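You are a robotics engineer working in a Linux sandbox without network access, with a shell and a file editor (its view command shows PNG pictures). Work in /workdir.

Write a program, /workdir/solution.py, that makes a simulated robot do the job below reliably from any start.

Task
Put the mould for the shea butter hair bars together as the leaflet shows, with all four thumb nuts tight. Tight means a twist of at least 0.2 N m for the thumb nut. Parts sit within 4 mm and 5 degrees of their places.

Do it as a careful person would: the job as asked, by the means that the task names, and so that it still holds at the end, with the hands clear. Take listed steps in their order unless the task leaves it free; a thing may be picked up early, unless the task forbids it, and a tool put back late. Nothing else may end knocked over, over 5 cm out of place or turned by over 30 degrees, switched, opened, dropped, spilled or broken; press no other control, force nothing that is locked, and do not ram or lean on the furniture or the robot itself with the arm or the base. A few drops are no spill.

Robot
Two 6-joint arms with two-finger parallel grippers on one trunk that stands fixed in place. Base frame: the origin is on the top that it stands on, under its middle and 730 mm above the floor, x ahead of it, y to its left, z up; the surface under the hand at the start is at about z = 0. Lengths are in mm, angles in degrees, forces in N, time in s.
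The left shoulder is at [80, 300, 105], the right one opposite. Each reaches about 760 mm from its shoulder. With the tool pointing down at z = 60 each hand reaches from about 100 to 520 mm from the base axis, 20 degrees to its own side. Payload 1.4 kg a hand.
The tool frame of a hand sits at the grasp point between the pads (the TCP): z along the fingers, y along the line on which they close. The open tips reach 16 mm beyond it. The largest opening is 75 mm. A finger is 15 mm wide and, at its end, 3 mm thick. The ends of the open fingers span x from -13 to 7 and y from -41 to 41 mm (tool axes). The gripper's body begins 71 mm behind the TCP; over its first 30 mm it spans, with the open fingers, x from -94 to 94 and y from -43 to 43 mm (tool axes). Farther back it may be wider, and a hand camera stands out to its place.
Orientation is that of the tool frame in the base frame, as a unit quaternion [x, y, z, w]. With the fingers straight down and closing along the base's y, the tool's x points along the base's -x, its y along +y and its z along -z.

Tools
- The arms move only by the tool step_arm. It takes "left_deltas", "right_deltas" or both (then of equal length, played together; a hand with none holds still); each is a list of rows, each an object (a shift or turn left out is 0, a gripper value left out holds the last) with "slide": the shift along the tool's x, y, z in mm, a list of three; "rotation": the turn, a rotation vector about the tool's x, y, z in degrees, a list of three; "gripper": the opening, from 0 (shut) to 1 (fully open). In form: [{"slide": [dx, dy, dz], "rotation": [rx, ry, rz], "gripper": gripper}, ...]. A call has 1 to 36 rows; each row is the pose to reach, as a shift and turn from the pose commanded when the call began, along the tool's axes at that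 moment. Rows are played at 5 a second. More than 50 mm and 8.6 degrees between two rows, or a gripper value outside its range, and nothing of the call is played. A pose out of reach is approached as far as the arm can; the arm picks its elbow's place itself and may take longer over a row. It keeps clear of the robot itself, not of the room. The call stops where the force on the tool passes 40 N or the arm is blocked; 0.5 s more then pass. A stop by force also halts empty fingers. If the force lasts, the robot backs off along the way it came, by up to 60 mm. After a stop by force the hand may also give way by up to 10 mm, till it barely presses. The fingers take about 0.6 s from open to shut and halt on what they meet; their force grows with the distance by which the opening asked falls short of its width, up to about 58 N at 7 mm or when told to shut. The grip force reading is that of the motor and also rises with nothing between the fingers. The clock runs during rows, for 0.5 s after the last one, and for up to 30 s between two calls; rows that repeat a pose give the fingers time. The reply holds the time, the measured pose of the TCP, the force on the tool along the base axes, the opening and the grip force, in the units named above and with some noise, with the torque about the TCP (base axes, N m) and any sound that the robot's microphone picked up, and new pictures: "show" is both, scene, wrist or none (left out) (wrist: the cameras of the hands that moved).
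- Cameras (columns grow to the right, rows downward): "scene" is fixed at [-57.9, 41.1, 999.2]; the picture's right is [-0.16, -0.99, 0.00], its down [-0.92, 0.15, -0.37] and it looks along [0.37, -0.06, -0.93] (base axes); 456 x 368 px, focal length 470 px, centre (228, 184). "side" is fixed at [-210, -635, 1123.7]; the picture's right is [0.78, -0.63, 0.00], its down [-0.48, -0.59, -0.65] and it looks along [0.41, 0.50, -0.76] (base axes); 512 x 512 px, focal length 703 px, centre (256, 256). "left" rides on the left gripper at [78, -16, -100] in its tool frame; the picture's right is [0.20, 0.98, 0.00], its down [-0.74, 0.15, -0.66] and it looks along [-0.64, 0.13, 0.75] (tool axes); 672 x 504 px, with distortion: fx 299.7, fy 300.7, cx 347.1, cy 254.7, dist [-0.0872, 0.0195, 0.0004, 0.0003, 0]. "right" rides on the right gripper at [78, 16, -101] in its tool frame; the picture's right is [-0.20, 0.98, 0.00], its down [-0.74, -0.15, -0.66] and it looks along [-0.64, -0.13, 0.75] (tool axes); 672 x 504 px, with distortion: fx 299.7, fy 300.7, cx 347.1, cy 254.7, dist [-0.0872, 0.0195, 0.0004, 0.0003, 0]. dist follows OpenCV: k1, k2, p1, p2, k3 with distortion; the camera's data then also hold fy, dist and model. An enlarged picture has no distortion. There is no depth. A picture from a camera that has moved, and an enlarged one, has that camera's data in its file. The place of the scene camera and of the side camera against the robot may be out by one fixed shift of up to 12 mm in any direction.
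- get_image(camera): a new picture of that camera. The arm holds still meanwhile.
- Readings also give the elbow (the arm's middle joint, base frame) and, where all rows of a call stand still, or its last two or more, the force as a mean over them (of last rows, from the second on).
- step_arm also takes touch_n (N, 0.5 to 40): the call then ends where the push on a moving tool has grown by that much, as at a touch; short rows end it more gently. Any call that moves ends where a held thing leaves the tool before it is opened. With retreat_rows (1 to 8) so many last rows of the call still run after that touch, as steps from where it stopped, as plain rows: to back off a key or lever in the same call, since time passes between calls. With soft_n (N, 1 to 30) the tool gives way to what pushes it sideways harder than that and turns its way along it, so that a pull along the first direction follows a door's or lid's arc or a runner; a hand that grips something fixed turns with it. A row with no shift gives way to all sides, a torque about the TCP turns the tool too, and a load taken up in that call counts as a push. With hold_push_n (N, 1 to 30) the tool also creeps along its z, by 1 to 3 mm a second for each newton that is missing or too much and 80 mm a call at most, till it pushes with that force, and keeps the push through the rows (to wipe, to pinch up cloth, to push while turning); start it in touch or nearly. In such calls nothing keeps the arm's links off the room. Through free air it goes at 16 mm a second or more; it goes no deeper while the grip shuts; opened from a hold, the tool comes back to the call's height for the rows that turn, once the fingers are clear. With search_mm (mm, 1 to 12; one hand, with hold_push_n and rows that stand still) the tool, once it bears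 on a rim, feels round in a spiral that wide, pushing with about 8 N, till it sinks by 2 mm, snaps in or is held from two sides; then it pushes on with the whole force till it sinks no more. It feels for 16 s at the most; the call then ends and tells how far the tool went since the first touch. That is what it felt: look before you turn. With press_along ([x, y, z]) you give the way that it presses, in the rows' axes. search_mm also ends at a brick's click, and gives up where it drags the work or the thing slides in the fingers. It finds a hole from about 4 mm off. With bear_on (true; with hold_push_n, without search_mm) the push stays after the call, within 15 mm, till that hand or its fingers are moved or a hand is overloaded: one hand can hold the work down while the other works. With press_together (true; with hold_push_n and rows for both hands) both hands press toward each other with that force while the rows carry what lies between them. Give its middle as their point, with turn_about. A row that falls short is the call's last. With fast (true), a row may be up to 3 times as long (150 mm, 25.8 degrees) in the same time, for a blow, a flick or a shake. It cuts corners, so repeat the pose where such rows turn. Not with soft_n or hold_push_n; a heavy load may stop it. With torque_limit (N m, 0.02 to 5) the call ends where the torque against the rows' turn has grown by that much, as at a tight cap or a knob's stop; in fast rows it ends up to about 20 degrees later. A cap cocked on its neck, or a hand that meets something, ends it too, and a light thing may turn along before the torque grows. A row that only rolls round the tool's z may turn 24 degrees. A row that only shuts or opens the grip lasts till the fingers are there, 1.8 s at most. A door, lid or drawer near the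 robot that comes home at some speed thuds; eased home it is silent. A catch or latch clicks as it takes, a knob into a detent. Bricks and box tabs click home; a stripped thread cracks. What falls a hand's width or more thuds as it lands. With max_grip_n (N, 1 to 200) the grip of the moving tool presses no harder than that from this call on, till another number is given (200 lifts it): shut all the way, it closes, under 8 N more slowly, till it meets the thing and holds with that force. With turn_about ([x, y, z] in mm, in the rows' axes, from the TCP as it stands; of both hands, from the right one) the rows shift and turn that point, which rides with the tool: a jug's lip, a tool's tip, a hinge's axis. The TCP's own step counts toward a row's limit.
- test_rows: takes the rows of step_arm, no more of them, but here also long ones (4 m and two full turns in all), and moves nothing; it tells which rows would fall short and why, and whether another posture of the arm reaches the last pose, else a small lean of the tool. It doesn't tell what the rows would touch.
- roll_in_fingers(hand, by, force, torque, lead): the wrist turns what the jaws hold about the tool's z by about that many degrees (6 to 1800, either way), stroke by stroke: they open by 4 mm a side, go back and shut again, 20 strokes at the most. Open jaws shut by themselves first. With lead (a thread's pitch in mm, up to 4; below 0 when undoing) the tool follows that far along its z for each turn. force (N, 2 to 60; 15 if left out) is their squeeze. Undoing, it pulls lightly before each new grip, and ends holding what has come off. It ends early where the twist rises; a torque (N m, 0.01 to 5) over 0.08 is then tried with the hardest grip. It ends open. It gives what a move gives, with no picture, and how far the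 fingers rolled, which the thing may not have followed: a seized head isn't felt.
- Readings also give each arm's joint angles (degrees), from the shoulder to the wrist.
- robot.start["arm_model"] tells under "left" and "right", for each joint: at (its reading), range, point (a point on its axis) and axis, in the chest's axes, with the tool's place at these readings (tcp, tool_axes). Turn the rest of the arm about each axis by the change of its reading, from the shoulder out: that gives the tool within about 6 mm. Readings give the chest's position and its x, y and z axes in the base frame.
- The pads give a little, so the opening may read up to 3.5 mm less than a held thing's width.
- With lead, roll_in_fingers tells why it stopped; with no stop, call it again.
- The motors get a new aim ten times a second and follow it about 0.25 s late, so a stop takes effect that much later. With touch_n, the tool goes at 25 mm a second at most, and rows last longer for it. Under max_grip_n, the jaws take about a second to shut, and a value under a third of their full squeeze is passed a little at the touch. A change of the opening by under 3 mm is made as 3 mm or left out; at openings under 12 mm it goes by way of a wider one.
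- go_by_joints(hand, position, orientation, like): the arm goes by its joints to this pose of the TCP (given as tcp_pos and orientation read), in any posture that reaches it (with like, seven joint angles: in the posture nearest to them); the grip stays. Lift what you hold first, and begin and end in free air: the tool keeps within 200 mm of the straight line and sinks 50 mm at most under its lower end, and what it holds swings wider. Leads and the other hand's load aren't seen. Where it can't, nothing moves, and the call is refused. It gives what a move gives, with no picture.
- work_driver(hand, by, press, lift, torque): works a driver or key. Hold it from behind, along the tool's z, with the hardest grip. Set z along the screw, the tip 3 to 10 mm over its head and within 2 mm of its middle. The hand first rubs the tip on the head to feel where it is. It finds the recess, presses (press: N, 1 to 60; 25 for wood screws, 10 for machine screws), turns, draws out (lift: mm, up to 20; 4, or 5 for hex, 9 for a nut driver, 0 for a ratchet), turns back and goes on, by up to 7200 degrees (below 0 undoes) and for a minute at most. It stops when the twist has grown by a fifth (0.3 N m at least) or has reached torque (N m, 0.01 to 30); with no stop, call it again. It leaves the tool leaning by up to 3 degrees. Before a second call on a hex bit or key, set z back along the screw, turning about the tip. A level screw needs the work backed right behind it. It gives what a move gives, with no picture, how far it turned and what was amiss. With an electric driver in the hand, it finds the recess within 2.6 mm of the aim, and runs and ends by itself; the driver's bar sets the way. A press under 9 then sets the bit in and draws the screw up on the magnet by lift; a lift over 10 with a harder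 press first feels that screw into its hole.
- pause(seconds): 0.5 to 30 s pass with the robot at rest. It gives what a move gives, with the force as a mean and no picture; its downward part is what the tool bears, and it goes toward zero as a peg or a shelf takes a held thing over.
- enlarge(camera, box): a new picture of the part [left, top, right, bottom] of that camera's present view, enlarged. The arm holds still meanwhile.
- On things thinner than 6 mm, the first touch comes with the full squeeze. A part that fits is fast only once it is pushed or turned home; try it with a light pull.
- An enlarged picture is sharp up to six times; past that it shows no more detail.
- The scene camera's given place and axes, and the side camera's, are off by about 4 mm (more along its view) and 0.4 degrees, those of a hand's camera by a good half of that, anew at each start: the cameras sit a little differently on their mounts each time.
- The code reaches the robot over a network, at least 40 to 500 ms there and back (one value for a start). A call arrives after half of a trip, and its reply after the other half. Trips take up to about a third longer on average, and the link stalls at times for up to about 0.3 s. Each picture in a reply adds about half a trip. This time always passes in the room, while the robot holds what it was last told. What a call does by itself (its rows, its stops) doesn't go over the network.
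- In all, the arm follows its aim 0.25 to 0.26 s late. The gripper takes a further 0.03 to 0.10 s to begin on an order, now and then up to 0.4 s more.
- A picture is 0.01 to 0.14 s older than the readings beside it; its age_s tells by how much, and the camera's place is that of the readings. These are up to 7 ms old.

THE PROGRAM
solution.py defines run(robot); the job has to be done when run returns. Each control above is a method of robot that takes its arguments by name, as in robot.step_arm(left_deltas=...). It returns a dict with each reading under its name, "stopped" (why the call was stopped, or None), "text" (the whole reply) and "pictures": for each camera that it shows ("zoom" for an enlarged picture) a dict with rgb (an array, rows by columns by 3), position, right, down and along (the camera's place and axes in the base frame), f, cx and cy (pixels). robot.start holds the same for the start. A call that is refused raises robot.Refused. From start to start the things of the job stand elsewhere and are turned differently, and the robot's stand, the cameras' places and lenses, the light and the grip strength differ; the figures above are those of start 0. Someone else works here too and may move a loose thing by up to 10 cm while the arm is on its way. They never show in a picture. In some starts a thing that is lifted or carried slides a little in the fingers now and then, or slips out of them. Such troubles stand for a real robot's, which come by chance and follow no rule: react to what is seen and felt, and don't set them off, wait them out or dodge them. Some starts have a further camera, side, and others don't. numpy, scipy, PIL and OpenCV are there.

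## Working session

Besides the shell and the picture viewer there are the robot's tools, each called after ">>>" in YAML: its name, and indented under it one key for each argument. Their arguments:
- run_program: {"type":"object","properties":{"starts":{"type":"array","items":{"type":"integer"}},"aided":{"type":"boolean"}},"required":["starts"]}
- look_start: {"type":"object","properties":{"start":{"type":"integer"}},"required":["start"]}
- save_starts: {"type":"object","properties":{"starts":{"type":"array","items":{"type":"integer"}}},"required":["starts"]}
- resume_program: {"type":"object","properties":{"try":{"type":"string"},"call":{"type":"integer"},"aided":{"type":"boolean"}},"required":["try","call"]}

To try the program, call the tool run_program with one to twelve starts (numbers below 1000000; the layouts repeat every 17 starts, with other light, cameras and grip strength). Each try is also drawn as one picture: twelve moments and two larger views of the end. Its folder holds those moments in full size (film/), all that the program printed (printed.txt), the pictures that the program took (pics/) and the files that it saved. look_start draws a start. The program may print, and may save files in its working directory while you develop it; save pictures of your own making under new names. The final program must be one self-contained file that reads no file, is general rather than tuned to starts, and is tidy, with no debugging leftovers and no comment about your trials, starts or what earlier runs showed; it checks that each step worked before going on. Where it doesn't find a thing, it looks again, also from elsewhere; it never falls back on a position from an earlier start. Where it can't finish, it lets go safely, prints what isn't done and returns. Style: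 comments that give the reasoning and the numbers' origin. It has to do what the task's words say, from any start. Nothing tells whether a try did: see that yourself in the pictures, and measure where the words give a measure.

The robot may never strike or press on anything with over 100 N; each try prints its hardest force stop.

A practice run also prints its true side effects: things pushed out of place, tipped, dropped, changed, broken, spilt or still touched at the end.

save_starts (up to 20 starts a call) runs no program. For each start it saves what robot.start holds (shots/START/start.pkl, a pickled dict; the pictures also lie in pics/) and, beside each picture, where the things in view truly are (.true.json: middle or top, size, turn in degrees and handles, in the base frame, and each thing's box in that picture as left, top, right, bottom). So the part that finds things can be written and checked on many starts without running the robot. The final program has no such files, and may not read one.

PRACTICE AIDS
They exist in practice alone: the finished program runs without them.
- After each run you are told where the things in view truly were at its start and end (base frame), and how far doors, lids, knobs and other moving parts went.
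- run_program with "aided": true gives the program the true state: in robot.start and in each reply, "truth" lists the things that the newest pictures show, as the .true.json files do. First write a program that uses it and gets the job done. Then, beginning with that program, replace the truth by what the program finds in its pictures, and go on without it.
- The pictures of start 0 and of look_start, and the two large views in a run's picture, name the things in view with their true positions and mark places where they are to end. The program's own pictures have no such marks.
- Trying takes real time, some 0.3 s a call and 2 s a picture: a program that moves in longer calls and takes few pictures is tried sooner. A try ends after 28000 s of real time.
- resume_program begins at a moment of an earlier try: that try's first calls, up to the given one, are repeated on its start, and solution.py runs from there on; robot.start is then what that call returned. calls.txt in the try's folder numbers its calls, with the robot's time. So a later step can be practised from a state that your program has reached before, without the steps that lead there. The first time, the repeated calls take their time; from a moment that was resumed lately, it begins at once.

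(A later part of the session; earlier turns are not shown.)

```bash
cd /workdir && cat src/c_sight.py src/d_world.py
```

```text
# ----------------------------------------------------------------------------------------------
# Seeing: the shapes' edges are laid over a picture and pulled onto the edges found there.
# ----------------------------------------------------------------------------------------------
def blocked(eye, points, solids):
    """Which points lie behind one of these convex solids, as seen from eye (all in one frame)."""
    normals, offsets = solids[..., :3].reshape(-1, 3), solids[..., 3].ravel()
    room = (offsets - normals @ eye).astype(np.float32)
    rate = ((points - eye) @ normals.T).astype(np.float32)
    rate[np.abs(rate) < 1e-6] = 1e-6
    at = room / rate
    dims = (len(points),) + solids.shape[:2]
    enter = np.where(rate < 0, at, 0).reshape(dims).max(2)
    leave = np.where(rate > 0, at, 1).reshape(dims).min(2)
    return (enter < np.minimum(leave, 1)).any(1)


# Brightness, red against green and yellow against blue: some edges show in the hue alone.
OPPONENT = np.array([[0.33, 0.34, 0.33], [0.9, -0.9, 0.0], [0.35, 0.35, -0.7]], np.float32).T
DIRECTIONS = 8
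CONTRAST = 0.028    # an edge counts half where the picture changes by this share of its brightness per pixel


def direction_bin(across):
    return np.round(np.arctan2(across[..., 1], across[..., 0]) * DIRECTIONS / math.pi).astype(int) % DIRECTIONS


class View:
    """One picture with its lens. camera is the frame that it was taken from."""

    def __init__(self, picture, camera):
        self.camera = camera
        self.rgb = picture["rgb"]
        self.height, self.width = self.rgb.shape[:2]
        self.focal = np.array([picture["f"], picture.get("fy", picture["f"])])
        self.centre = np.array([picture["cx"], picture["cy"]]) - 0.5    # the first pixel's middle is at 0.5
        self.dist = np.array(picture.get("dist", np.zeros(5)), float)
        self.smooth = cv2.GaussianBlur(self.rgb.astype(np.float32), (0, 0), 0.7)
        self.kept = {}

    def project(self, points):
        """Pixels of points given in the camera's frame."""
        xy = points[..., :2] / np.maximum(points[..., 2:], 1.0)
        if self.dist.any():
            k1, k2, p1, p2, k3 = self.dist
            x, y = xy[..., 0], xy[..., 1]
            r2 = x * x + y * y
            scale = 1 + r2 * (k1 + r2 * (k2 + r2 * k3))
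            xy = np.stack([x * scale + 2 * p1 * x * y + p2 * (r2 + 2 * x * x),
                           y * scale + p1 * (r2 + 2 * y * y) + 2 * p2 * x * y], -1)
        return xy * self.focal + self.centre

    def lens(self, points):
        """How the pixel (2) moves with each point (3) of the camera's frame."""
        at = self.project(points)
        return np.stack([(self.project(points + 0.01 * e) - at) / 0.01 for e in np.eye(3)], -1)

    def shows(self, points, margin=4):
        u = self.project(points)
        inside = (u > margin).all(-1) & (u < [self.width - 1 - margin, self.height - 1 - margin]).all(-1)
        return inside & (points[..., 2] > 20)

    @staticmethod
    def read(image, pixels):
        """The image at these pixels (rows x columns x 2)."""
        return cv2.remap(image, pixels.astype(np.float32), None, cv2.INTER_LINEAR, borderMode=cv2.BORDER_REPLICATE)

    def likeness(self, colour):
        """How well each pixel has this colour, from 0 to 1. The limits lie midway between the colours that
        the parts and the table have in these cameras; ratios to green change little with the light."""
        if "hue" not in self.kept:
            logs = np.log(self.smooth + 4)
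            self.kept["hue"] = logs[..., 0] - logs[..., 1], logs[..., 2] - logs[..., 1], logs[..., 1].copy()
        if colour not in self.kept:
            red, blue, light = self.kept["hue"]
            orange = red + 0.35 * blue    # 0 for yellow, brass and the table, 0.16 for wood, 0.27 for the end walls
            self.kept[colour] = {
                "teal": lambda: ramp(red, -0.03, -0.2) * ramp(blue, 0.3, 0.15),
                "wood": lambda: ramp(red, 0.15, 0.24) * ramp(orange, 0.05, 0.11) * ramp(blue, -0.05, -0.15),
                "brown": lambda: ramp(red, 0.18, 0.28) * ramp(orange, 0.13, 0.2) * ramp(light, 4.8, 4.4),
                "gold": lambda: ramp(blue, -0.36, -0.55) * ramp(orange, 0.16, 0.08),
                "warm": lambda: ramp(red, 0.15, 0.24) * ramp(blue, -0.05, -0.15),
                "grey": lambda: ramp(red, -0.2, -0.08) * ramp(red, 0.3, 0.2) * ramp(blue, -0.55, -0.38),
                "bright": lambda: self.likeness("grey") * ramp(light - np.median(light), 0.1, 0.3),
            }[colour]().astype(np.float32)
        return self.kept[colour]

    def maps(self, colours, reach):
        """Shrunken maps that answer to an edge of each direction within reach pixels, and then one for each
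        colour, with the factor that they are shrunk by."""
        if "edges" not in self.kept:
            image = self.smooth @ OPPONENT
            gx, gy = cv2.Sobel(image, -1, 1, 0, scale=1 / 8), cv2.Sobel(image, -1, 0, 1, scale=1 / 8)
            xx, xy, yy = [cv2.transform(a, np.ones((1, 3))) for a in (gx * gx, gx * gy, gy * gy)]
            square = (xx + yy) / (image[..., 0] + 40) ** 2
            strength = (255 * square / (square + CONTRAST ** 2)).astype(np.uint8)
            below = (np.arctan2(2 * xy, xx - yy) * (DIRECTIONS / math.tau) + DIRECTIONS).astype(np.uint8) % DIRECTIONS
            self.kept["edges"] = [strength * ((below == b) | (below == (b - 1) % DIRECTIONS)) for b in range(DIRECTIONS)]
        shrink = max(1, int(reach / 1.5))
        window = np.ones((2 * int(0.7 * reach) + 1,) * 2, np.uint8)
        layers = [cv2.dilate(edges, window)[::shrink, ::shrink] / np.float32(255) for edges in self.kept["edges"]]
        layers += [self.likeness(colour)[::shrink, ::shrink] for colour in colours]
        layers = np.array([cv2.GaussianBlur(layer, (0, 0), 0.6 * reach / shrink) for layer in layers])
        layers[:DIRECTIONS] -= 0.7 * layers[:DIRECTIONS].mean(0)    # print and clutter have edges of all directions
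        layers[:, [0, -1], :] = layers[:, :, [0, -1]] = 0
        return layers, shrink


def look_up(maps, layer, pixels):
    layers, shrink = maps
    at = (pixels / shrink + 0.5).astype(np.int32)
    return layers[layer, at[..., 1].clip(0, layers.shape[1] - 1), at[..., 0].clip(0, layers.shape[2] - 1)]


def outline_points(shape, eye, focal):
    """Points, some 6 px apart, on those edges of a shape that face the eye (in the shape's frame): place,
    way, outward normal, whether the edge is part of the outline, and a number for each edge."""
    out = []
    if len(shape.edges):
        a, b, n1, n2 = shape.edges.transpose(1, 0, 2)
        sight = eye - (a + b) / 2
        far = np.linalg.norm(sight, axis=1)
        facing = np.c_[(sight * n1).sum(1), (sight * n2).sum(1)] / far[:, None]
        pixels = focal * np.linalg.norm(cross(b - a, sight), axis=1) / far ** 2
        # A face seen almost edge-on has its two edges too close together to tell apart.
        keep = (facing.max(1) > 0.07) & ((facing.min(1) > 0.07) | (facing.min(1) < 0)) & (pixels > 4)
        counts = np.where(keep, np.clip(pixels / 6, 1, 60), 0).astype(int)
        which = np.repeat(np.arange(len(a)), counts)
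        share = (np.arange(len(which)) - np.repeat(np.cumsum(counts) - counts, counts) + 0.5) / counts[which]
        way = (b - a)[which]
        out.append((a[which] + share[:, None] * way, way / np.linalg.norm(way, axis=1)[:, None],
                    (n1 + n2)[which], facing.min(1)[which] < 0, which))
    number = len(shape.edges)
    for x, y, z, radius, kind in shape.rims:
        sight = eye - (x, y, z)
        around = 2 * math.pi * radius * focal / np.linalg.norm(sight)
        a = np.linspace(0, 2 * math.pi, int(np.clip(around / 3.5, 8, 48)), endpoint=False)
        outward = np.c_[np.cos(a), np.sin(a), 0 * a]
        side_seen, foot = outward @ sight > radius, kind == 0
        keep = side_seen if foot else np.full(len(a), sight[2] > 0)
        keep = keep & (around > 12)
        out.append((((x, y, z) + radius * outward)[keep], np.c_[-np.sin(a), np.cos(a), 0 * a][keep],
                    (outward - 0.2 * UP if foot else kind * outward + UP)[keep], ((kind < 0) | foot | ~side_seen)[keep],
                    (number + np.arange(len(a)) * 4 // len(a))[keep]))
        number += 4
    for x, y, radius, foot, top in shape.posts:
        sight = eye - (x, y, (foot + top) / 2)
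        level = max(np.linalg.norm(sight[:2]), 1e-6)
        count = int(min(40, focal * (top - foot) * level / (sight @ sight) / 6))
        for side in (-1, 1):
            if count and level > 2 * radius:
                a = math.atan2(sight[1], sight[0]) + side * math.acos(radius / level)
                outward = np.array([math.cos(a), math.sin(a), 0])
                heights = foot + (top - foot) * (np.arange(count) + 0.5) / count
                out.append(((x, y, 0) + radius * outward + heights[:, None] * UP, np.tile(UP, (count, 1)),
                            np.tile(outward, (count, 1)), np.ones(count, bool), np.full(count, number)))
            number += 1
    return [np.concatenate(part) for part in zip(*out)]


# ----------------------------------------------------------------------------------------------
# What is known: every pose with its uncertainty, in one Kalman filter that each picture improves.
# A spread is the standard deviation along and about a frame's own x, y and z.
# ----------------------------------------------------------------------------------------------
class Frame:
    """A pose relative to a parent frame (None: the base frame), with six slots in the filter."""

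    def __init__(self, world, parent, local, spread):
        self.world, self.parent, self.local = world, parent, local
        self.slots = world.enrol(self, spread)

    def pose(self):
        return self.local if self.parent is None else self.parent.pose() @ self.local

    def motion(self):
        """How the frame moves per unit of each slot: shift at the base's origin (3) and turn in radians (3)."""
        G = np.zeros((6, len(self.world.doubt))) if self.parent is None else self.parent.motion()
        T = self.pose()
        turn = math.radians(1) * T[:3, :3]
        G[:, self.slots] += np.block([[T[:3, :3], skew(T[:3, 3]) @ turn], [np.zeros((3, 3)), turn]])
        return G

    def state(self):
        return self.parent, self.local

    def correct(self, state, by):
        self.parent, self.local = state[0], state[1] @ pose(by[:3], by[3:]) if by.any() else state[1]

    def put(self, parent, local, spread):
        """Starts afresh from this pose."""
        self.parent, self.local = parent, local
        self.world.doubt[self.slots, :] = self.world.doubt[:, self.slots] = 0
        self.loosen(spread)

    def loosen(self, spread):
        self.world.doubt[self.slots, self.slots] += np.diag(np.square(spread))


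class Thing(Frame):
    def __init__(self, world, kind):
        super().__init__(world, None, np.eye(4), np.zeros(6))
        self.kind, self.shape = kind, SHAPES[kind]
        self.known = False
        self.count, self.match, self.fill = 0, 0.0, 0.0    # in the last picture: edge points, edges and colour found
        world.things.append(self)

    def middle(self):
        return apply(self.pose(), self.shape.middle)

    def family(self):
        """The thing and all that rides on it."""
        return [self] + [t for t in self.world.present() if t.parent is self]

    def lie(self, T, spread, spread_yaw):
        """Starts afresh at rest on the table, where it can only shift and turn in the table's plane."""
        self.put(None, T, np.zeros(6))
        self.shove(spread, spread_yaw)
        self.loosen([0.1, 0.1, 0.1, 0.03, 0.03, 0.03])
        self.known = True

    def shove(self, spread, spread_yaw):
        """Allows for its having been pushed about on the table."""
        R = self.pose()[:3, :3]
        self.world.doubt[self.slots, self.slots] += block_diag(spread ** 2 * R[:2].T @ R[:2],
                                                               spread_yaw ** 2 * np.outer(R[2], R[2]))

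    def turn_round(self):
        """Takes the thing to be turned by half a turn about its own z."""
        signs = np.array([-1, -1, 1, -1, -1, 1])
        self.local = self.local @ flat_pose(0, 0, 0, 180)
        self.world.doubt[self.slots, :] *= signs[:, None]
        self.world.doubt[:, self.slots] *= signs

    def in_view(self):
        return self.count >= 12

    def agrees(self):
        """Where a thing truly is, most of its edges and its colour show; beside it, few do."""
        return self.in_view() and self.match > 0.42 and self.fill > 0.45


class World:
    def __init__(self):
        self.doubt = np.zeros((0, 0))    # the covariance of all slots
        self.members, self.things, self.arms = [], [], []
        self.random = np.random.default_rng(0)

    def enrol(self, member, spread):
        first = len(self.doubt)
        self.doubt = block_diag(self.doubt, np.diag(np.square(spread)))
        self.members.append(member)
        return slice(first, len(self.doubt))

    def present(self):
        return [t for t in self.things if t.known]

    def save(self):
        return [m.state() for m in self.members], self.doubt.copy()

    def restore(self, saved, by=None):
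        """Goes back to a saved state, corrected by so much in each slot."""
        self.doubt = saved[1].copy()
        by = np.zeros(len(self.doubt)) if by is None else by
        for member, state in zip(self.members, saved[0]):
            member.correct(state, by[member.slots])

    def hidden(self, view, points):
        """Which points (base frame) some thing or arm hides from this view."""
        eye = view.camera.pose()[:3, 3]
        out = np.zeros(len(points), bool)
        for thing in self.present():
            back = inverse(thing.pose())
            near, there = apply(back, eye), apply(back, points)
            maybe = np.flatnonzero(~out & blocked(near, there, thing.shape.bounds[None]))
            if len(maybe):
                out[maybe] = blocked(near, there[maybe], thing.shape.solids)
        for arm in self.arms:
            out[~out] = arm.hides(view.camera, points[~out])
        return out


class Marks:
    """The edge points and the coloured spots of some things that a view should show. Spots have edge -1."""

    def __init__(self, world, view, things):
        self.view, self.things = view, things
        camera, rows = view.camera.pose(), []
        for i, thing in enumerate(things):
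            T = thing.pose()
            eye = apply(inverse(T), camera[:3, 3])
            place, way, normal, outline, edge = outline_points(thing.shape, eye, view.focal[0])
            spots, faces = thing.shape.spots.transpose(1, 0, 2)
            facing = np.flatnonzero(((eye - spots) * faces).sum(1) > 0.2 * np.linalg.norm(eye - spots, axis=1))
            facing = facing[::len(facing) // 70 + 1]
            place, normal = np.vstack([place, spots[facing]]), np.vstack([normal, faces[facing]])
            way, outline = np.vstack([way, faces[facing]]), np.r_[outline, np.zeros(len(facing), bool)]
            keep = view.shows(apply(inverse(camera) @ T, place))
            parts = (np.full(len(place), i), place, way @ T[:3, :3].T, outline,
                     np.r_[edge + 1000 * i, np.full(len(facing), -1)], apply(T, place + 0.25 * normal))
            rows.append([part[keep] for part in parts])
        *parts, lifted = [np.concatenate(part) for part in zip(*rows)]
        keep = ~world.hidden(view, lifted)
        self.owner, self.place, way, self.outline, self.edge = [part[keep] for part in parts]
        self.on_edge = self.edge >= 0
        self.update()
        self.lens = view.lens(self.seen) @ camera[:3, :3].T
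        along = np.einsum("nij,nj->ni", self.lens, way)
        self.across = np.c_[-along[:, 1], along[:, 0]] / np.maximum(np.linalg.norm(along, axis=1), 1e-9)[:, None]
        _, group, sizes = np.unique(self.edge, return_inverse=True, return_counts=True)
        self.fellows = sizes[group]    # how many points share each point's edge

    def update(self):
        poses = np.array([t.pose() for t in self.things])[self.owner]
        self.where = np.einsum("nij,nj->ni", poses[:, :3, :3], self.place) + poses[:, :3, 3]
        self.seen = apply(inverse(self.view.camera.pose()), self.where)
        self.pixels = self.view.project(self.seen)

    def slopes(self):
        """How each point moves in the picture (2) per unit of each slot."""
        rows = np.concatenate([self.lens, cross(self.where[:, None], self.lens)], 2)
        own = self.view.camera.motion()
        out = np.zeros(rows.shape[:2] + own.shape[1:])
        for i in np.unique(self.owner):
            out[self.owner == i] = rows[self.owner == i] @ (self.things[i].motion() - own)
        return out

    def worth(self):
        """An edge point's say in a score. Long edges still match when a thing is off along them, so count less."""
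        return self.on_edge * np.where(self.outline, 1, 0.5) / np.sqrt(np.maximum(self.fellows / 3, 1))

    def find_edges(self, reach):
        """Across each point, the three strongest edges within reach pixels: offsets and strengths (0 to 1)."""
        view, step = self.view, 0.5
        t = np.arange(-reach - 1.5, reach + 1.6, step)
        line = self.pixels[:, None] + t[:, None] * self.across[:, None]
        side = np.c_[-self.across[:, 1], self.across[:, 0]][:, None]
        profile = sum(view.read(view.smooth, line + s * side) for s in (-1.3, 0, 1.3)) @ OPPONENT / 3
        slope = np.linalg.norm(profile[:, 2:] - profile[:, :-2], axis=2) / (2 * step)
        a, b, c = slope[:, :-2], slope[:, 1:-1], slope[:, 2:]
        offset = t[2:-2] + step * np.clip((c - a) / np.maximum(2 * (2 * b - a - c), 1e-6), -0.5, 0.5)
        contrast = b / (profile[:, 2:-2, 0] + 40)
        strength = ((b > a) & (b >= c) & self.on_edge[:, None]) * contrast ** 2 / (contrast ** 2 + CONTRAST ** 2)
        best = np.argsort(-strength * contrast, axis=1)[:, :3]
        return np.take_along_axis(offset, best, 1), np.take_along_axis(strength, best, 1)


def search(world, view, things):
    """Tries thousands of the errors that the filter still allows, from coarse to fine, and returns the one
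    that lays the things' edges and colours best on the picture."""
    marks = Marks(world, view, things)
    if marks.on_edge.sum() < 8:
        return np.zeros(len(world.doubt))
    colours = sorted({t.shape.colour for t in things})
    worth = marks.worth() / marks.worth().sum() + 0.3 * ~marks.on_edge / max(1, (~marks.on_edge).sum())
    some = np.flatnonzero(world.random.random(len(worth)) < 300 * worth)
    worth = np.maximum(worth[some], 1 / 300).astype(np.float32)
    layer = np.where(marks.on_edge, direction_bin(marks.across),
                     DIRECTIONS + np.array([colours.index(t.shape.colour) for t in things])[marks.owner])[some]
    slopes = marks.slopes()[some].reshape(2 * len(some), -1)
    # The few combinations of errors that move the points most, each scaled to one standard deviation.
    used = np.flatnonzero(np.abs(slopes).max(0) > 1e-9)
    sizes, ways = np.linalg.eigh(world.doubt[np.ix_(used, used)])
    sizes, ways = sizes[sizes > 1e-9], ways[:, sizes > 1e-9]
    root = world.doubt[:, used] @ ways / np.sqrt(sizes)
    _, moves, modes = np.linalg.svd(slopes @ root / math.sqrt(len(some)), full_matrices=False)
    moves = moves[:max(1, min(9, (moves > 0.6).sum()))]
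    basis = root @ modes[:len(moves)].T
    shifts, origin = (slopes @ basis).T.astype(np.float32), marks.pixels[some].astype(np.float32)
    tries, reach = 1.2 * world.random.normal(size=(2000 if moves[0] > 4 else 700, len(moves))), max(1.5, moves[0] / 4)
    while True:
        maps = view.maps(colours, reach)
        for _ in range(2):
            pixels = origin + (tries.astype(np.float32) @ shifts).reshape(len(tries), -1, 2)
            best = tries[np.argsort(0.002 * (tries ** 2).sum(1) - look_up(maps, layer, pixels) @ worth)[:50]]
            jitter = world.random.normal(size=(600, len(moves))) * np.minimum(0.6, 0.6 * reach / moves)
            tries = np.vstack([best, np.repeat(best, 12, 0) + jitter])
        if reach <= 1.5:
            return basis @ best[0]
        reach = max(1.5, reach / 1.8)


def fit(world, view, things, by):
    """From the correction by on, pulls the things' edges onto the picture's and updates the filter."""
    saved = world.save()
    doubt = saved[1]
    world.restore(saved, by)
    for reach in (5.0, 3.0, 2.0):
        marks = Marks(world, view, things)
        if marks.on_edge.sum() < 8:
            world.restore(saved)
            return
        offsets, strengths = marks.find_edges(reach)
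        origin = marks.pixels
        # The points of one edge share its faults (0.2 px, 0.1 mm), so a long edge counts as no more than two.
        shared = 0.2 ** 2 + (0.1 * view.focal[0] / marks.seen[:, 2]) ** 2
        variance = (0.4 ** 2 + marks.fellows / 2 * shared) * np.where(marks.outline, 1, 2)
        J = np.einsum("ni,nij->nj", marks.across, marks.slopes())
        used = np.flatnonzero(np.abs(J).max(0) > 1e-9)
        J, block = J[:, used], doubt[np.ix_(used, used)]
        for width in reach * np.array([0.5, 0.35, 0.25]):
            misses = offsets - ((marks.pixels - origin) * marks.across).sum(1)[:, None]
            shares = strengths * np.exp(-0.5 * (misses / width) ** 2)
            shares /= shares.sum(1)[:, None] + 0.15    # the rest goes to "no edge here"
            weight = shares.sum(1) / (variance + 0.3 * width ** 2)
            miss = (shares * misses).sum(1) / np.maximum(shares.sum(1), 1e-9)
            H = J.T @ (weight[:, None] * J)
            gain = np.linalg.solve(np.eye(len(used)) + block @ H, doubt[used]).T
            by = gain @ (J.T @ (weight * miss) + H @ by[used])
            world.restore(saved, by)
            marks.update()
    after = doubt - gain @ H @ doubt[used]
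    world.doubt = (after + after.T) / 2


def judge(world, view, things):
    """Notes for each thing how much of it is in view, and how much of its edges and colour the picture has."""
    marks = Marks(world, view, things)
    found, worth = np.zeros(len(marks.owner)), marks.worth()
    if len(found):
        offsets, strengths = marks.find_edges(2.0)
        slack = 1.0 + 0.3 * view.focal[0] / marks.seen[:, 2:]    # 1 px and 0.3 mm
        found = (ramp(strengths, 0.15, 0.5) * (np.abs(offsets) < slack)).max(1)
    for i, thing in enumerate(things):
        edges, spots = (marks.owner == i) & marks.on_edge, (marks.owner == i) & ~marks.on_edge
        thing.count = int(edges.sum())
        thing.match = found[edges] @ worth[edges] / max(worth[edges].sum(), 1e-9)
        thing.fill = 1.0
        if spots.sum() > 3:
            thing.fill = float(view.read(view.likeness(thing.shape.colour), marks.pixels[None, spots]).mean())
    marks.found = found  # DBG
    view.marks = marks  # DBG


def measure(world, view, things):
    """Improves the filter with those of the things that the picture shows where they are thought to be."""
    judge(world, view, things)
    things = [t for t in things if t.count]
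    saved = world.save()
    for _ in range(3):
        if not things:
            return
        fit(world, view, things, search(world, view, things))
        judge(world, view, things)
        good = [t for t in things if t.agrees()]
        if len(good) == sum(t.in_view() for t in things) and good:
            return
        world.restore(saved)
        things = good
    for thing in things:
        thing.count = 0
```

```bash
cd /workdir && cat src/e_arm.py src/f_find.py; cat t9.py devlib.py dev_draw.py
```

```text
# ----------------------------------------------------------------------------------------------
# One arm: where it truly is, the room that it takes, and how to move it in spite of its friction.
# ----------------------------------------------------------------------------------------------
FULLY_OPEN = 75.0
FINGER_TIP = 16.0
# A finger's cross-section, measured on pictures: tool z, least x, greatest x, thickness.
FINGER = np.array([(16, -8, 7, 3), (-12, -24, 9, 8), (-54, -55, 9.5, 24), (-70, -75, 10, 25)])


def finger_balls():
    """Balls (x, y, z, radius) that fill the finger at +y when the hand is shut."""
    balls = []
    for z in (14.3, 10, 5, -1, -8, -17, -28, -42, -59):
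        low, high, thick = [np.interp(-z, -FINGER[:, 0], FINGER[:, i]) for i in (1, 2, 3)]
        balls += [(x, thick / 2, z, thick / 2) for x in np.linspace(low + thick / 2, high - thick / 2, 4)]
    return np.array(balls)


def finger_solids(side):
    """A finger for the hand's own camera, 2 mm larger all round, as that is how far the camera may sit off."""
    levels = [[(x, side * y, z + 2 * (z > 0)) for x in (low - 2, high + 2) for y in (-1, thick + 2)]
              for z, low, high, thick in FINGER]
    return stacked([hull_planes(levels[0] + levels[1]), hull_planes(levels[1] + levels[2] + levels[3])])


FINGER_BALLS, FINGER_SOLIDS = finger_balls(), {side: finger_solids(side) for side in (-1, 1)}
# The gripper's body from 71 mm behind the TCP, its camera, and the motor on the roll axis at x = -44.
BODY_BALLS = np.array([(x, y, -91, 22) for x in (-72, -40, -8) for y in (-60, -20, 20, 60)]
                      + [(x, y, -108, 26) for x in (35, 78) for y in (-16, 16)] + [(-44, 0, -135, 45)], float)
BODY_SOLID = box_planes((-94, -80, -140), (13, 80, -61))[None]


def hand_balls(opening):
    finger = FINGER_BALLS + (0, opening / 2, 0, 0)
    return np.vstack([finger, finger * (1, -1, 1, 1), BODY_BALLS])


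# A joint's true angle is its reading plus four terms: an offset, a sag per 300 mm of lever arm, and a give and a
# play under the motor's pull. The guesses and spreads come from comparing the readings with the hand's pictures.
JOINT_ERRORS = np.array([[0] * 6, [0] * 6, [-0.1, -0.03, -0.04, -0.1, -0.1, -0.03], [-0.14, 0, 0, -0.03, -0.06, -0.03]])
JOINT_SPREADS = np.array([[1, 1.2, 1.2, 2.2, 2.2, 2.5], [0, 0.6, 0.6, 1.5, 1.5, 1],
                          [0.05, 0.02, 0.03, 0.05, 0.05, 0.04], [0.07, 0.01, 0.01, 0.05, 0.06, 0.05]])
UNEXPLAINED = np.array([0.8, 0.8, 0.8, 0.2, 0.2, 0.2])    # what those terms leave; it changes over some 150 mm
# A moving joint trails its aim by a friction band that widens with the load; apart from that it hangs off its aim
# by a bias. Per joint: band, band per 300 mm of lever arm, bias, bias per 300 mm. They are learnt as the arm moves.
TRAIL = np.array([[0.7, 0, 0, 0], [0.45, 1.05, 0, 0], [0.5, 0.7, 0, 0], [1.25, 0.3, 0, 0], [1.15, 0.3, 0, 0], [1.05, 0, 0, 0]])


class Arm:
    """A member of the filter like a frame: its slots hold the joints' errors, and the tool's frame rides on it."""

    def __init__(self, robot, world, name):
        self.robot, self.world, self.name = robot, world, name
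        self.kinematics = Kinematics(robot.start["arm_model"][name], np.array(robot.start["chest position"]))
        self.errors, self.slots = JOINT_ERRORS, world.enrol(self, JOINT_SPREADS.ravel())
        self.trail, self.trail_doubt = TRAIL.copy(), np.tile(np.diag([0.3, 0.3, 0.3, 0.3]) ** 2, (6, 1, 1))
        self.aim, self.aim_known, self.held = self.kinematics.zero, False, None
        self.note(robot.start)
        self.tool = Frame(world, self, np.eye(4), UNEXPLAINED)
        mount = inverse(self.read_pose) @ camera_pose(robot.start["pictures"][name])
        self.camera = Frame(world, self.tool, mount, [1.5, 1.5, 1.5, 0.25, 0.25, 0.25])
        world.arms.append(self)

    # Where it is
    def note(self, reply):
        """Takes in the readings. The TCP's is finer (0.1 mm) than the joints' (0.04 degrees), so both are used."""
        self.reply, self.opening = reply, reply[self.name + "_width"]
        position = np.array(reply[self.name + "_tcp_pos"])
        turn = Rotation.from_quat(reply[self.name + "_orientation"]).as_rotvec(degrees=True)
        self.read_pose = pose(position, turn)
        q = np.array(reply[self.name + "_joint angles"])[Kinematics.REAL]
        J = self.kinematics.jacobian(q, position)[:3]
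        miss = position - self.kinematics.forward(q)[:3, 3]
        self.reading = q + J.T @ np.linalg.solve(J @ J.T + (0.1 / 0.04) ** 2 * np.eye(3), miss)
        lead = np.clip(self.aim - self.reading, -5, 5)
        self.terms = np.array([np.ones(6), self.levers(q), lead, np.tanh(lead / 0.25)])
        self.correct(self.errors, np.zeros(self.errors.size))

    def levers(self, q):
        """The lever arm of the hand's weight about each joint, in units of 300 mm."""
        T, points, axes = self.kinematics.chain(q)
        weight = T[..., :3, :3] @ (-30, 0, -100) + T[..., :3, 3]
        return -cross(axes, weight[..., None, :] - points)[..., 2] / 300

    def state(self):
        return self.errors

    def correct(self, errors, by):
        self.errors = errors + by.reshape(errors.shape)
        self.q = self.reading + (self.errors * self.terms).sum(0)
        self.flange = self.kinematics.forward(self.q)

    def pose(self):
        return self.flange

    def motion(self):
        G = np.zeros((6, len(self.world.doubt)))
        J = self.kinematics.jacobian(self.q, np.zeros(3)) * np.c_[[1, 1, 1] + [math.radians(1)] * 3]
        G[:, self.slots] = np.hstack([J * term for term in self.terms])
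        return G

    def posture(self, T):
        """The true joint angles for a tool pose, or for a stack of them."""
        return self.kinematics.solve(T @ inverse(self.tool.local))

    def tool_at(self, q):
        return self.kinematics.forward(q) @ self.tool.local

    def as_read(self, q):
        return q - self.errors[0] - self.errors[1] * self.levers(q)

    def leeway(self, q):
        """Degrees to the nearest end of a joint's range; -99 out of reach. A nearly straight elbow counts as one."""
        q = self.as_read(q)
        low = np.maximum(self.kinematics.low, [-180, -180, 28, -180, 0, -180])
        return np.nan_to_num(np.minimum(q - low, self.kinematics.high - q).min(-1), nan=-99)

    def balls(self, q, opening, extra=np.zeros((0, 4))):
        """Centres and radii of balls that fill the hand, further balls in the tool's frame, and the arm's links."""
        T, points, _ = self.kinematics.chain(q)
        hand = np.vstack([hand_balls(opening), extra])
        shares = np.array([0.25, 0.5, 0.75, 1])[:, None]
        links = [points[..., i:i + 1, :] * (1 - shares) + points[..., i + 1:i + 2, :] * shares for i in (1, 2, 3)]
        centres = np.concatenate([apply(T @ self.tool.local, hand[:, :3])] + links + [points[..., 5:, :]], -2)
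        return centres, np.r_[hand[:, 3], np.full(13, 48.0)]

    def hides(self, camera, points):
        eye = camera.pose()[:3, 3]
        rays = (points - eye) / np.linalg.norm(points - eye, axis=1)[:, None]
        if camera is not self.camera:
            centres, radii = self.balls(self.q, self.opening)
            along = rays @ (centres - eye).T
            return ((along > 0) & (along < np.linalg.norm(points - eye, axis=1)[:, None] + radii)
                    & (((centres - eye) ** 2).sum(1) - along ** 2 < (radii + 4) ** 2)).any(1)
        back = inverse(self.tool.pose())
        eye, far = apply(back, eye), apply(back, eye + 400 * rays)
        out = blocked(eye, far, BODY_SOLID)
        for side, solids in FINGER_SOLIDS.items():
            jaw = np.array([0, side * self.opening / 2, 0])
            out |= blocked(eye - jaw, far - jaw, solids)
        return out

    def view(self):
        return View(self.robot.get_image(camera=self.name)["pictures"][self.name], self.camera)

    # How it moves
    def moved(self, reply, way):
        """Takes in a reply after a way of so many mm. What the model leaves unexplained fades and is drawn anew."""
        self.note(reply)
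        kept, slots = math.exp(-way / 150), self.tool.slots
        self.tool.local = blend(np.eye(4), self.tool.local, kept)
        self.world.doubt[slots, :] *= kept
        self.world.doubt[:, slots] *= kept
        self.tool.loosen(UNEXPLAINED * math.sqrt(1.12 - kept ** 2))
        TRACE("move", self)  # DBG

    def regain(self):
        """Rows count from the commanded pose, which no reading tells. go_by_joints sets it to a known one."""
        if not self.aim_known:
            aim = self.within_range(self.reading)
            T = self.kinematics.forward(aim)
            reply = self.robot.go_by_joints(hand=self.name, position=T[:3, 3].tolist(),
                                            orientation=Rotation.from_matrix(T[:3, :3]).as_quat().tolist())
            self.aim, self.aim_known = aim, True
            self.moved(reply, 5)

    def within_range(self, aims):
        """The robot cuts an aim off about a degree before the end of a joint's range."""
        return np.clip(aims, self.kinematics.low + 1.4, self.kinematics.high - 1.4)

    def play(self, aims, opening=None, **options):
        """Sends the motors through these aims, a row each, with rows put between where a step would be refused."""
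        rows = [self.aim]
        for aim in self.within_range(np.array(aims)):
            distance, angle = gap(self.kinematics.forward(rows[-1]), self.kinematics.forward(aim))
            rows += list(np.linspace(rows[-1], aim, 2 + int(max(distance / 47, angle / 8.1)))[1:])
        for first in range(1, len(rows), 36):
            part = np.array(rows[first - 1:first + 36])
            poses = self.kinematics.forward(part)
            steps = inverse(poses[0]) @ poses[1:]
            grip = {} if opening is None else {"gripper": min(1.0, opening / FULLY_OPEN)}
            deltas = [{"slide": step[:3, 3].tolist(), "rotation": turn.tolist(), **grip}
                      for step, turn in zip(steps, turn_of(steps))]
            reply = self.robot.step_arm(**{self.name + "_deltas": deltas}, **options)
            distance, angle = gap(poses[0], poses[-1])
            self.aim = part[-1]
            if reply["stopped"] or "short" in reply["text"]:
                self.interrupted(reply, distance + 2 * angle)
                raise Trouble(f"the {self.name} arm stopped: {reply['stopped'] or 'it fell short'}")
            self.moved(reply, distance + 2 * angle)

    def interrupted(self, reply, way):
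        """After a call that ended by itself, the aim is about where the arm is."""
        self.aim, self.aim_known = np.array(reply[self.name + "_joint angles"])[Kinematics.REAL], False
        self.moved(reply, way)

    def trail_terms(self, q, senses):
        levers = self.levers(q)
        return np.stack([senses, senses * np.abs(levers), np.ones_like(levers), levers], -1)

    def aims_for(self, q, senses):
        """The aims at which the joints, moving in these senses (0: at rest), come to be at q."""
        return self.as_read(q) + (self.trail_terms(q, senses) * self.trail).sum(-1)

    def follow(self, path, opening=None, free=True):
        """Goes through these postures, a row each. Every moving joint is aimed ahead by its friction band; at the
        end the aims go back to the middle of the bands, where friction holds the joints still."""
        path = np.vstack([self.q, path])
        steps = np.diff(path, axis=0)
        senses = np.sign(steps) * (np.abs(steps) > 0.02 * np.abs(steps).max(1)[:, None]) * (np.abs(steps).sum(0) > 0.12)
        aims = self.aims_for(path[1:], senses)
        self.play([self.aims_for(path[0], 0.8 * senses[0]), *aims, aims[-1], self.aims_for(path[-1], np.zeros(6))], opening)
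        last_run = (steps * np.cumprod((senses == senses[-1])[::-1], axis=0)[::-1]).sum(0)
        TRACE("follow", self, path[-1], senses[-1], last_run)  # DBG
        if free:
            terms, misses = self.trail_terms(path[-1], senses[-1]), path[-1] - self.q
            for j in np.flatnonzero((np.abs(last_run) > 0.8) & (senses[-1] != 0) & (np.abs(misses) < 1.5)
                                    & (self.within_range(aims[-1]) == aims[-1])):
                doubt = self.trail_doubt[j] + 0.03 ** 2 * np.eye(4)
                gain = doubt @ terms[j] / (terms[j] @ doubt @ terms[j] + 0.15 ** 2)    # joints stop 0.15 degrees apart
                self.trail[j] += gain * misses[j]
                self.trail_doubt[j] = doubt - np.outer(gain, terms[j] @ doubt)

    def go(self, postures, step=36.0, opening=None, free=True):
        """Goes by the joints through these postures, step mm (or a sixth as many degrees) a row, and eases to a stop."""
        path = [self.q]
        for i, q in enumerate(postures):
            distance, angle = gap(self.tool_at(path[-1]), self.tool_at(q))
            rows = max(distance, 5 * angle, 6 * np.abs(q - path[-1]).max()) / step
            shares = np.linspace(0, 1, 2 + int(rows))[1:]
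            if i == len(postures) - 1:
                shares = np.r_[shares[:-1], 1 - np.array([0.45, 0.15, 0]) * shares[0]]
            path += list(path[-1] + shares[:, None] * (q - path[-1]))
        self.follow(path[1:], opening, free)

    def straight(self, T, step=12.0, opening=None, free=True):
        start = self.tool.pose()
        shares = np.linspace(0, 1, 2 + int(gap(start, T)[0] / step))[1:]
        postures = self.posture(np.array([blend(start, T, share) for share in shares]))
        if np.isnan(postures).any():
            raise Trouble(f"out of the {self.name} arm's reach")
        self.go(postures, 1.05 * step, opening, free)

    def nudge(self, by):
        """Turns joints by a fraction of a degree. They would stick and then jump, so they are swung to and fro
        about the goal, less each time; that leaves them within about 0.15 degrees of it."""
        q, senses = self.q + by, np.sign(by)
        swings = np.repeat([1.45, -1.28, 1.14, -1.0, 0.85], 2)
        self.play([self.aims_for(q, swing * senses) for swing in (*swings, 0)])

    def grip(self, opening):
        self.play([self.aim] * 4, opening)

    def drawn_in(self, bearing, radius=240.0, height=190.0):
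        """A posture with the hand close to the arm's base and high enough to carry any part over all others."""
        turned = flat_pose(*self.kinematics.base, 0, bearing)
        return self.kinematics.solve(turned @ pose((radius, 0, height), (0, 162, 0)))


def camera_pose(picture):
    return pose(picture["position"], turn_of(np.c_[picture["right"], picture["down"], picture["along"]]))


# ----------------------------------------------------------------------------------------------
# Finding a thing whose place is not known.
# ----------------------------------------------------------------------------------------------
HALF_TURN = flat_pose(0, 0, 0, 180)


def at_rest(kind, turn=(0, 0, 0)):
    """The pose of a thing that is turned like this and rests on the table with its middle over the origin."""
    shape, T = SHAPES[kind], pose(turn=turn)
    return shifted(T, np.abs(T[2, :3]) @ shape.size / 2 * UP - T[:3, :3] @ shape.middle)


def top_face(kind, rest):
    """Of the face that shows most from above: its middle, points on its rim, the rim's way and its outward
    normal at each, and the face's two sizes."""
    shape = SHAPES[kind]
    axis = int(np.argmax(np.abs(rest[2, :3]) / shape.size))
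    (a, b), (u, v) = np.delete(shape.size, axis), np.delete(rest[:3, :3], axis, 1).T
    middle = apply(rest, shape.middle) + rest[:3, axis] * math.copysign(shape.size[axis] / 2, rest[2, axis])
    if kind == "nut" and axis == 2:
        outward = np.array([math.cos(t) * u + math.sin(t) * v for t in np.radians(np.arange(0, 360, 30))])
        return middle, middle + a / 2 * outward, cross(UP, outward), outward, (a, b)
    rim = [(middle + side * out * far / 2 + share * way * length, way, side * out)
           for way, length, out, far in ((u, a, v, b), (v, b, u, a)) for side in (-1, 1)
           for share in np.linspace(-0.5, 0.5, 2 * int(np.clip(length / 25, 2, 7)) + 1)[1::2]]
    return (middle, *np.transpose(rim, (1, 0, 2)), (a, b))


def sweep(world, view, kind, rest, low, high):
    """Lays a thing's top face all over this stretch of the table, at all turns. Returns (score, pose) for the
    places where its colour is inside and not outside and there are edges along its rim, the best first."""
    middle, rim, ways, outward, sizes = top_face(kind, rest)
    colour, back = SHAPES[kind].colour, inverse(view.camera.pose())
    points = np.vstack([rim, rim + 4 * ways, rim - min(8, min(sizes) / 3) * outward, rim + 8 * outward]).astype(np.float32)
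    step = float(np.clip(min(sizes) / 2.5, 8, 16))
    turn_step = min(360.0, math.degrees(step / (max(sizes) / 2)))
    places = np.stack(np.meshgrid(*[np.arange(a, b, step) for a, b in zip(low, high)]), -1).reshape(-1, 2)
    seen = apply(back, np.c_[places, np.zeros(len(places))] + middle)
    keep = view.shows(seen, -20)
    scale = view.focal[0] / np.median(seen[keep, 2]) if keep.any() else 1.0
    maps = view.maps([colour], max(1.5, 0.6 * step * scale))
    places = places[keep & (look_up(maps, DIRECTIONS, np.clip(view.project(seen), 12, (view.width - 12, view.height - 12))) > 0.25)]
    yaws = [0] if kind == "nut" and rest[2, 2] ** 2 > 0.5 else np.arange(0, 180 if abs(rest[2, :3]).max() > 0.99 else 360, turn_step)
    tries = np.array([(x, y, yaw) for yaw in yaws for x, y in places], np.float32).reshape(-1, 3)

    def score(some):
        flat = (points[:, 0] + 1j * points[:, 1]) * np.exp(1j * np.radians(some[:, 2:])) + some[:, :1] + 1j * some[:, 1:2]
        where = np.stack([flat.real, flat.imag, np.broadcast_to(points[:, 2], flat.shape)], -1)
        on, ahead, inside, outside = np.split(view.project(apply(back, where)), 4, 1)
        edges = look_up(maps, (direction_bin(ahead - on) + DIRECTIONS // 2) % DIRECTIONS, on).mean(1)
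        inside, outside = look_up(maps, DIRECTIONS, inside).mean(1), look_up(maps, DIRECTIONS, outside).mean(1)
        return inside * (2 * edges + (0 if colour == "grey" else 1 - outside))

    def best_apart(distance, most):
        scores = np.concatenate([score(tries[i:i + 4000]) for i in range(0, len(tries), 4000)])
        order, chosen = np.argsort(-scores)[:3000], []
        while len(order) and len(chosen) < most:
            chosen.append(order[0])
            order = order[np.linalg.norm(tries[order, :2] - tries[order[0], :2], axis=1) > distance]
        return tries[chosen], scores[chosen]

    if not len(tries):
        return []
    for share in (0.5, 0.25):
        tries = np.repeat(best_apart(2 * share * step, 60)[0], 40, 0)
        tries = tries + share * world.random.normal(size=tries.shape) * (step, step, turn_step * (len(yaws) > 1))
        maps = view.maps([colour], max(1.5, 0.6 * share * step * scale))
    return [(s, flat_pose(x, y, 0, yaw) @ rest) for (x, y, yaw), s in zip(*best_apart(0.8 * min(sizes) + 5, 30))]


def taken(world, view, T, shape):
    """Whether a thing with this pose would be inside or behind one that is known already."""
    middle = apply(T, shape.middle)
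    for other in world.present():
        inside = np.abs(apply(inverse(other.pose()), middle) - other.shape.middle) < other.shape.size / 2 + (5, 5, 12)
        if inside.all():
            return True
    return world.hidden(view, (middle + np.abs(T[2, :3]) @ shape.size / 2 * UP)[None])[0]


def face_grooves(world, view, thing):
    """Turns a wall round if the picture has the grooves' mouths along the other edge of its top. They differ in
    colour from the top beside them; plain wood does not. Returns whether it turned the wall."""
    notches = np.array(thing.shape.notches)
    rows = np.array([notches * (side, side, 1) + (x, 0, 0.2) for side in (1, -1) for x in (0, -9, 9)])
    where = apply(thing.pose(), rows)
    seen = apply(inverse(view.camera.pose()), where)
    clear = (view.shows(seen) & ~world.hidden(view, where.reshape(-1, 3)).reshape(rows.shape[:2])).reshape(2, 3, -1).all(1)
    if not clear.any(1).all():
        return False
    logs = np.log(view.read(view.smooth, view.project(seen)) + 10).reshape(2, 3, -1, 3)
    contrast = np.linalg.norm(logs[:, 0] - logs[:, 1:].mean(1), axis=-1)
    own, other = (contrast * clear).sum(1) / clear.sum(1)
    TRACE("grooves", thing.kind, own, other)  # DBG
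    if other > 1.5 * own + 0.03:
        thing.turn_round()
        return True
    return False


def find(world, view, thing, riders, rests, low, high):
    """Searches the picture for a thing between these corners of the table, and checks the likeliest places with
    the whole shape and what rides on it. Returns whether it was found."""
    for member in [thing] + riders:
        member.known = False
    guesses = [guess for rest in rests for guess in sweep(world, view, thing.kind, rest, low, high)]
    guesses = [T for _, T in sorted(guesses, key=lambda g: -g[0]) if not taken(world, view, T, thing.shape)][:5]
    saved, best, best_state = world.save(), 0.5, None    # wrong places score below 0.45, right ones above 0.6
    for T in guesses:
        for turned in (T, T @ HALF_TURN) if riders else (T,):
            thing.lie(turned, 5, 4)
            for rider in riders:
                rider.known = True
            measure(world, view, [thing] + riders)
            if thing.agrees() and thing.shape.notches and face_grooves(world, view, thing):
                measure(world, view, [thing])
            seen = [t for t in [thing] + riders if t.in_view()]
            quality = np.mean([t.match * min(1.0, t.fill / 0.7) for t in seen]) if thing.agrees() else 0
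            TRACE("guess", thing.kind, thing.pose(), thing.count, thing.match, thing.fill, quality)  # DBG
            if quality > best:
                best, best_state = quality, world.save()
            world.restore(saved)
        if best > 0.7:
            break
    world.restore(best_state or saved)
    for member in [thing] + riders:
        member.known = best_state is not None
    return thing.known


def whole_view(robot, name, camera):
    """A fixed camera's picture at twice its size, put together from four enlarged quarters."""
    height, width = robot.start["pictures"][name]["rgb"].shape[:2]
    tiles = [[robot.enlarge(camera=name, box=[left, top, left + width // 2, top + height // 2])["pictures"]["zoom"]
              for left in (0, width // 2)] for top in (0, height // 2)]
    return View({**tiles[0][0], "rgb": np.vstack([np.hstack([tile["rgb"] for tile in row]) for row in tiles])}, camera)
from devlib import *
exec(open('solution.py').read()); exec(open('dev_draw.py').read())
from mont import mont
class R: pass
ims=[]
for d in sorted(glob.glob('runs/00[78]_*'),key=lambda d:int(d.split('start')[1])):
    i=int(d.split('start')[1])
    if len(sys.argv)>1 and str(i) not in sys.argv[1:]: continue
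    R.start=pickle.load(open(f'shots/{i}/start.pkl','rb')); W=World(); A=[Arm(R,W,h) for h in('left','right')]
    _,p,reps=[x for x in pickle.load(open(d+'/log.pkl','rb')) if x[0]=='scene'][1]
    for a,r in zip(A,reps): a.aim=np.array(r[a.name+'_joint angles'])[Kinematics.REAL]; a.note(r)
    cam=Frame(W,None,camera_pose(p),[7,7,9,.4,.4,.4]); v=View(p,cam); LOG.clear(); t0=time.time()
    for k in ['leaflet','leaflet','block','base','wall','wall','bar','bar']+['nut']*4:
        t=Thing(W,k); riders=[]
        if k=='block':
            for kk,T in RACK: riders.append(Thing(W,kk)); riders[-1].put(t,T,[.8,.4,.2,1.2,.2,.4])
        find(W,v,t,riders,[at_rest(k,(LEAFLET_SLOPE,0,0) if k=='leaflet' else (0,0,0))],(-120,-800),(760,950))
    out=[]
    for t in W.things:
        c=[x for x in truth(i) if KIND.get(x['name'])==t.kind]
        if not t.known: out.append(t.kind+' MISSING')
        elif c and t.kind!='leaflet':
            x=min(c,key=lambda x:np.linalg.norm(t.middle()[:2]-x['centre'][:2])); e=np.linalg.norm(t.middle()[:2]-x['centre'][:2]); ey=0 if t.kind=='nut' else wrap(yaw_of(t.pose())-x['yaw'],360 if t.kind in('wall','end','block') else 180)
            if e>12 or abs(ey)>3: out.append('%s off %.0f %.0f'%(t.kind,e,ey))
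    G=[x for x in LOG if x[0]=='guess']
    print(i,'%.1fs'%(time.time()-t0),out,' '.join('%s%.0f'%(x[1][:2],100*x[6]) for x in G),[(round(float(x[2]),2),round(float(x[3]),2)) for x in LOG if x[0]=='grooves'][:3],W.things[0].middle())
    ims.append(overlay(W,v))
mont(ims[:6],'v/a.png',3,0.7 if len(ims)>2 else 1)
import pickle,glob,json,sys,time
import numpy as np, cv2
np.set_printoptions(precision=2,suppress=True,linewidth=200)
def load(run):
    return pickle.load(open(glob.glob(f'/workdir/runs/{run}*/log.pkl')[0],'rb'))
def truth(i):
    th={}
    for f in glob.glob(f'/workdir/shots/{i}/pics/*.true.json'):
        for t in json.load(open(f))['things']: th[(t['name'],tuple(t['centre']))]=t
    return list(th.values())
KIND={'long mould wall':'wall','mould end wall':'end','clamp bar':'bar','long divider':'long','cross divider':'cross','thumb nut':'nut','slotted block':'block','mould base':'base','leaflet':'leaflet'}
def overlay(W,view,things=None,scale=1.0,crop=None):
    things=things or W.present(); keep=[(t.count,t.match,t.fill) for t in things]; judge(W,view,things); m=view.marks
    for t,k in zip(things,keep): t.count,t.match,t.fill=k
    im=cv2.resize(view.rgb,None,fx=scale,fy=scale,interpolation=cv2.INTER_CUBIC)
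    for u,f in zip(m.pixels[m.on_edge],m.found[m.on_edge]):
        c=((u+0.5)*scale-0.5)*16
        cv2.circle(im,(int(c[0]),int(c[1])),12,(0,255,0) if f>.5 else (255,0,0),-1,cv2.LINE_AA,4)
    return im
```

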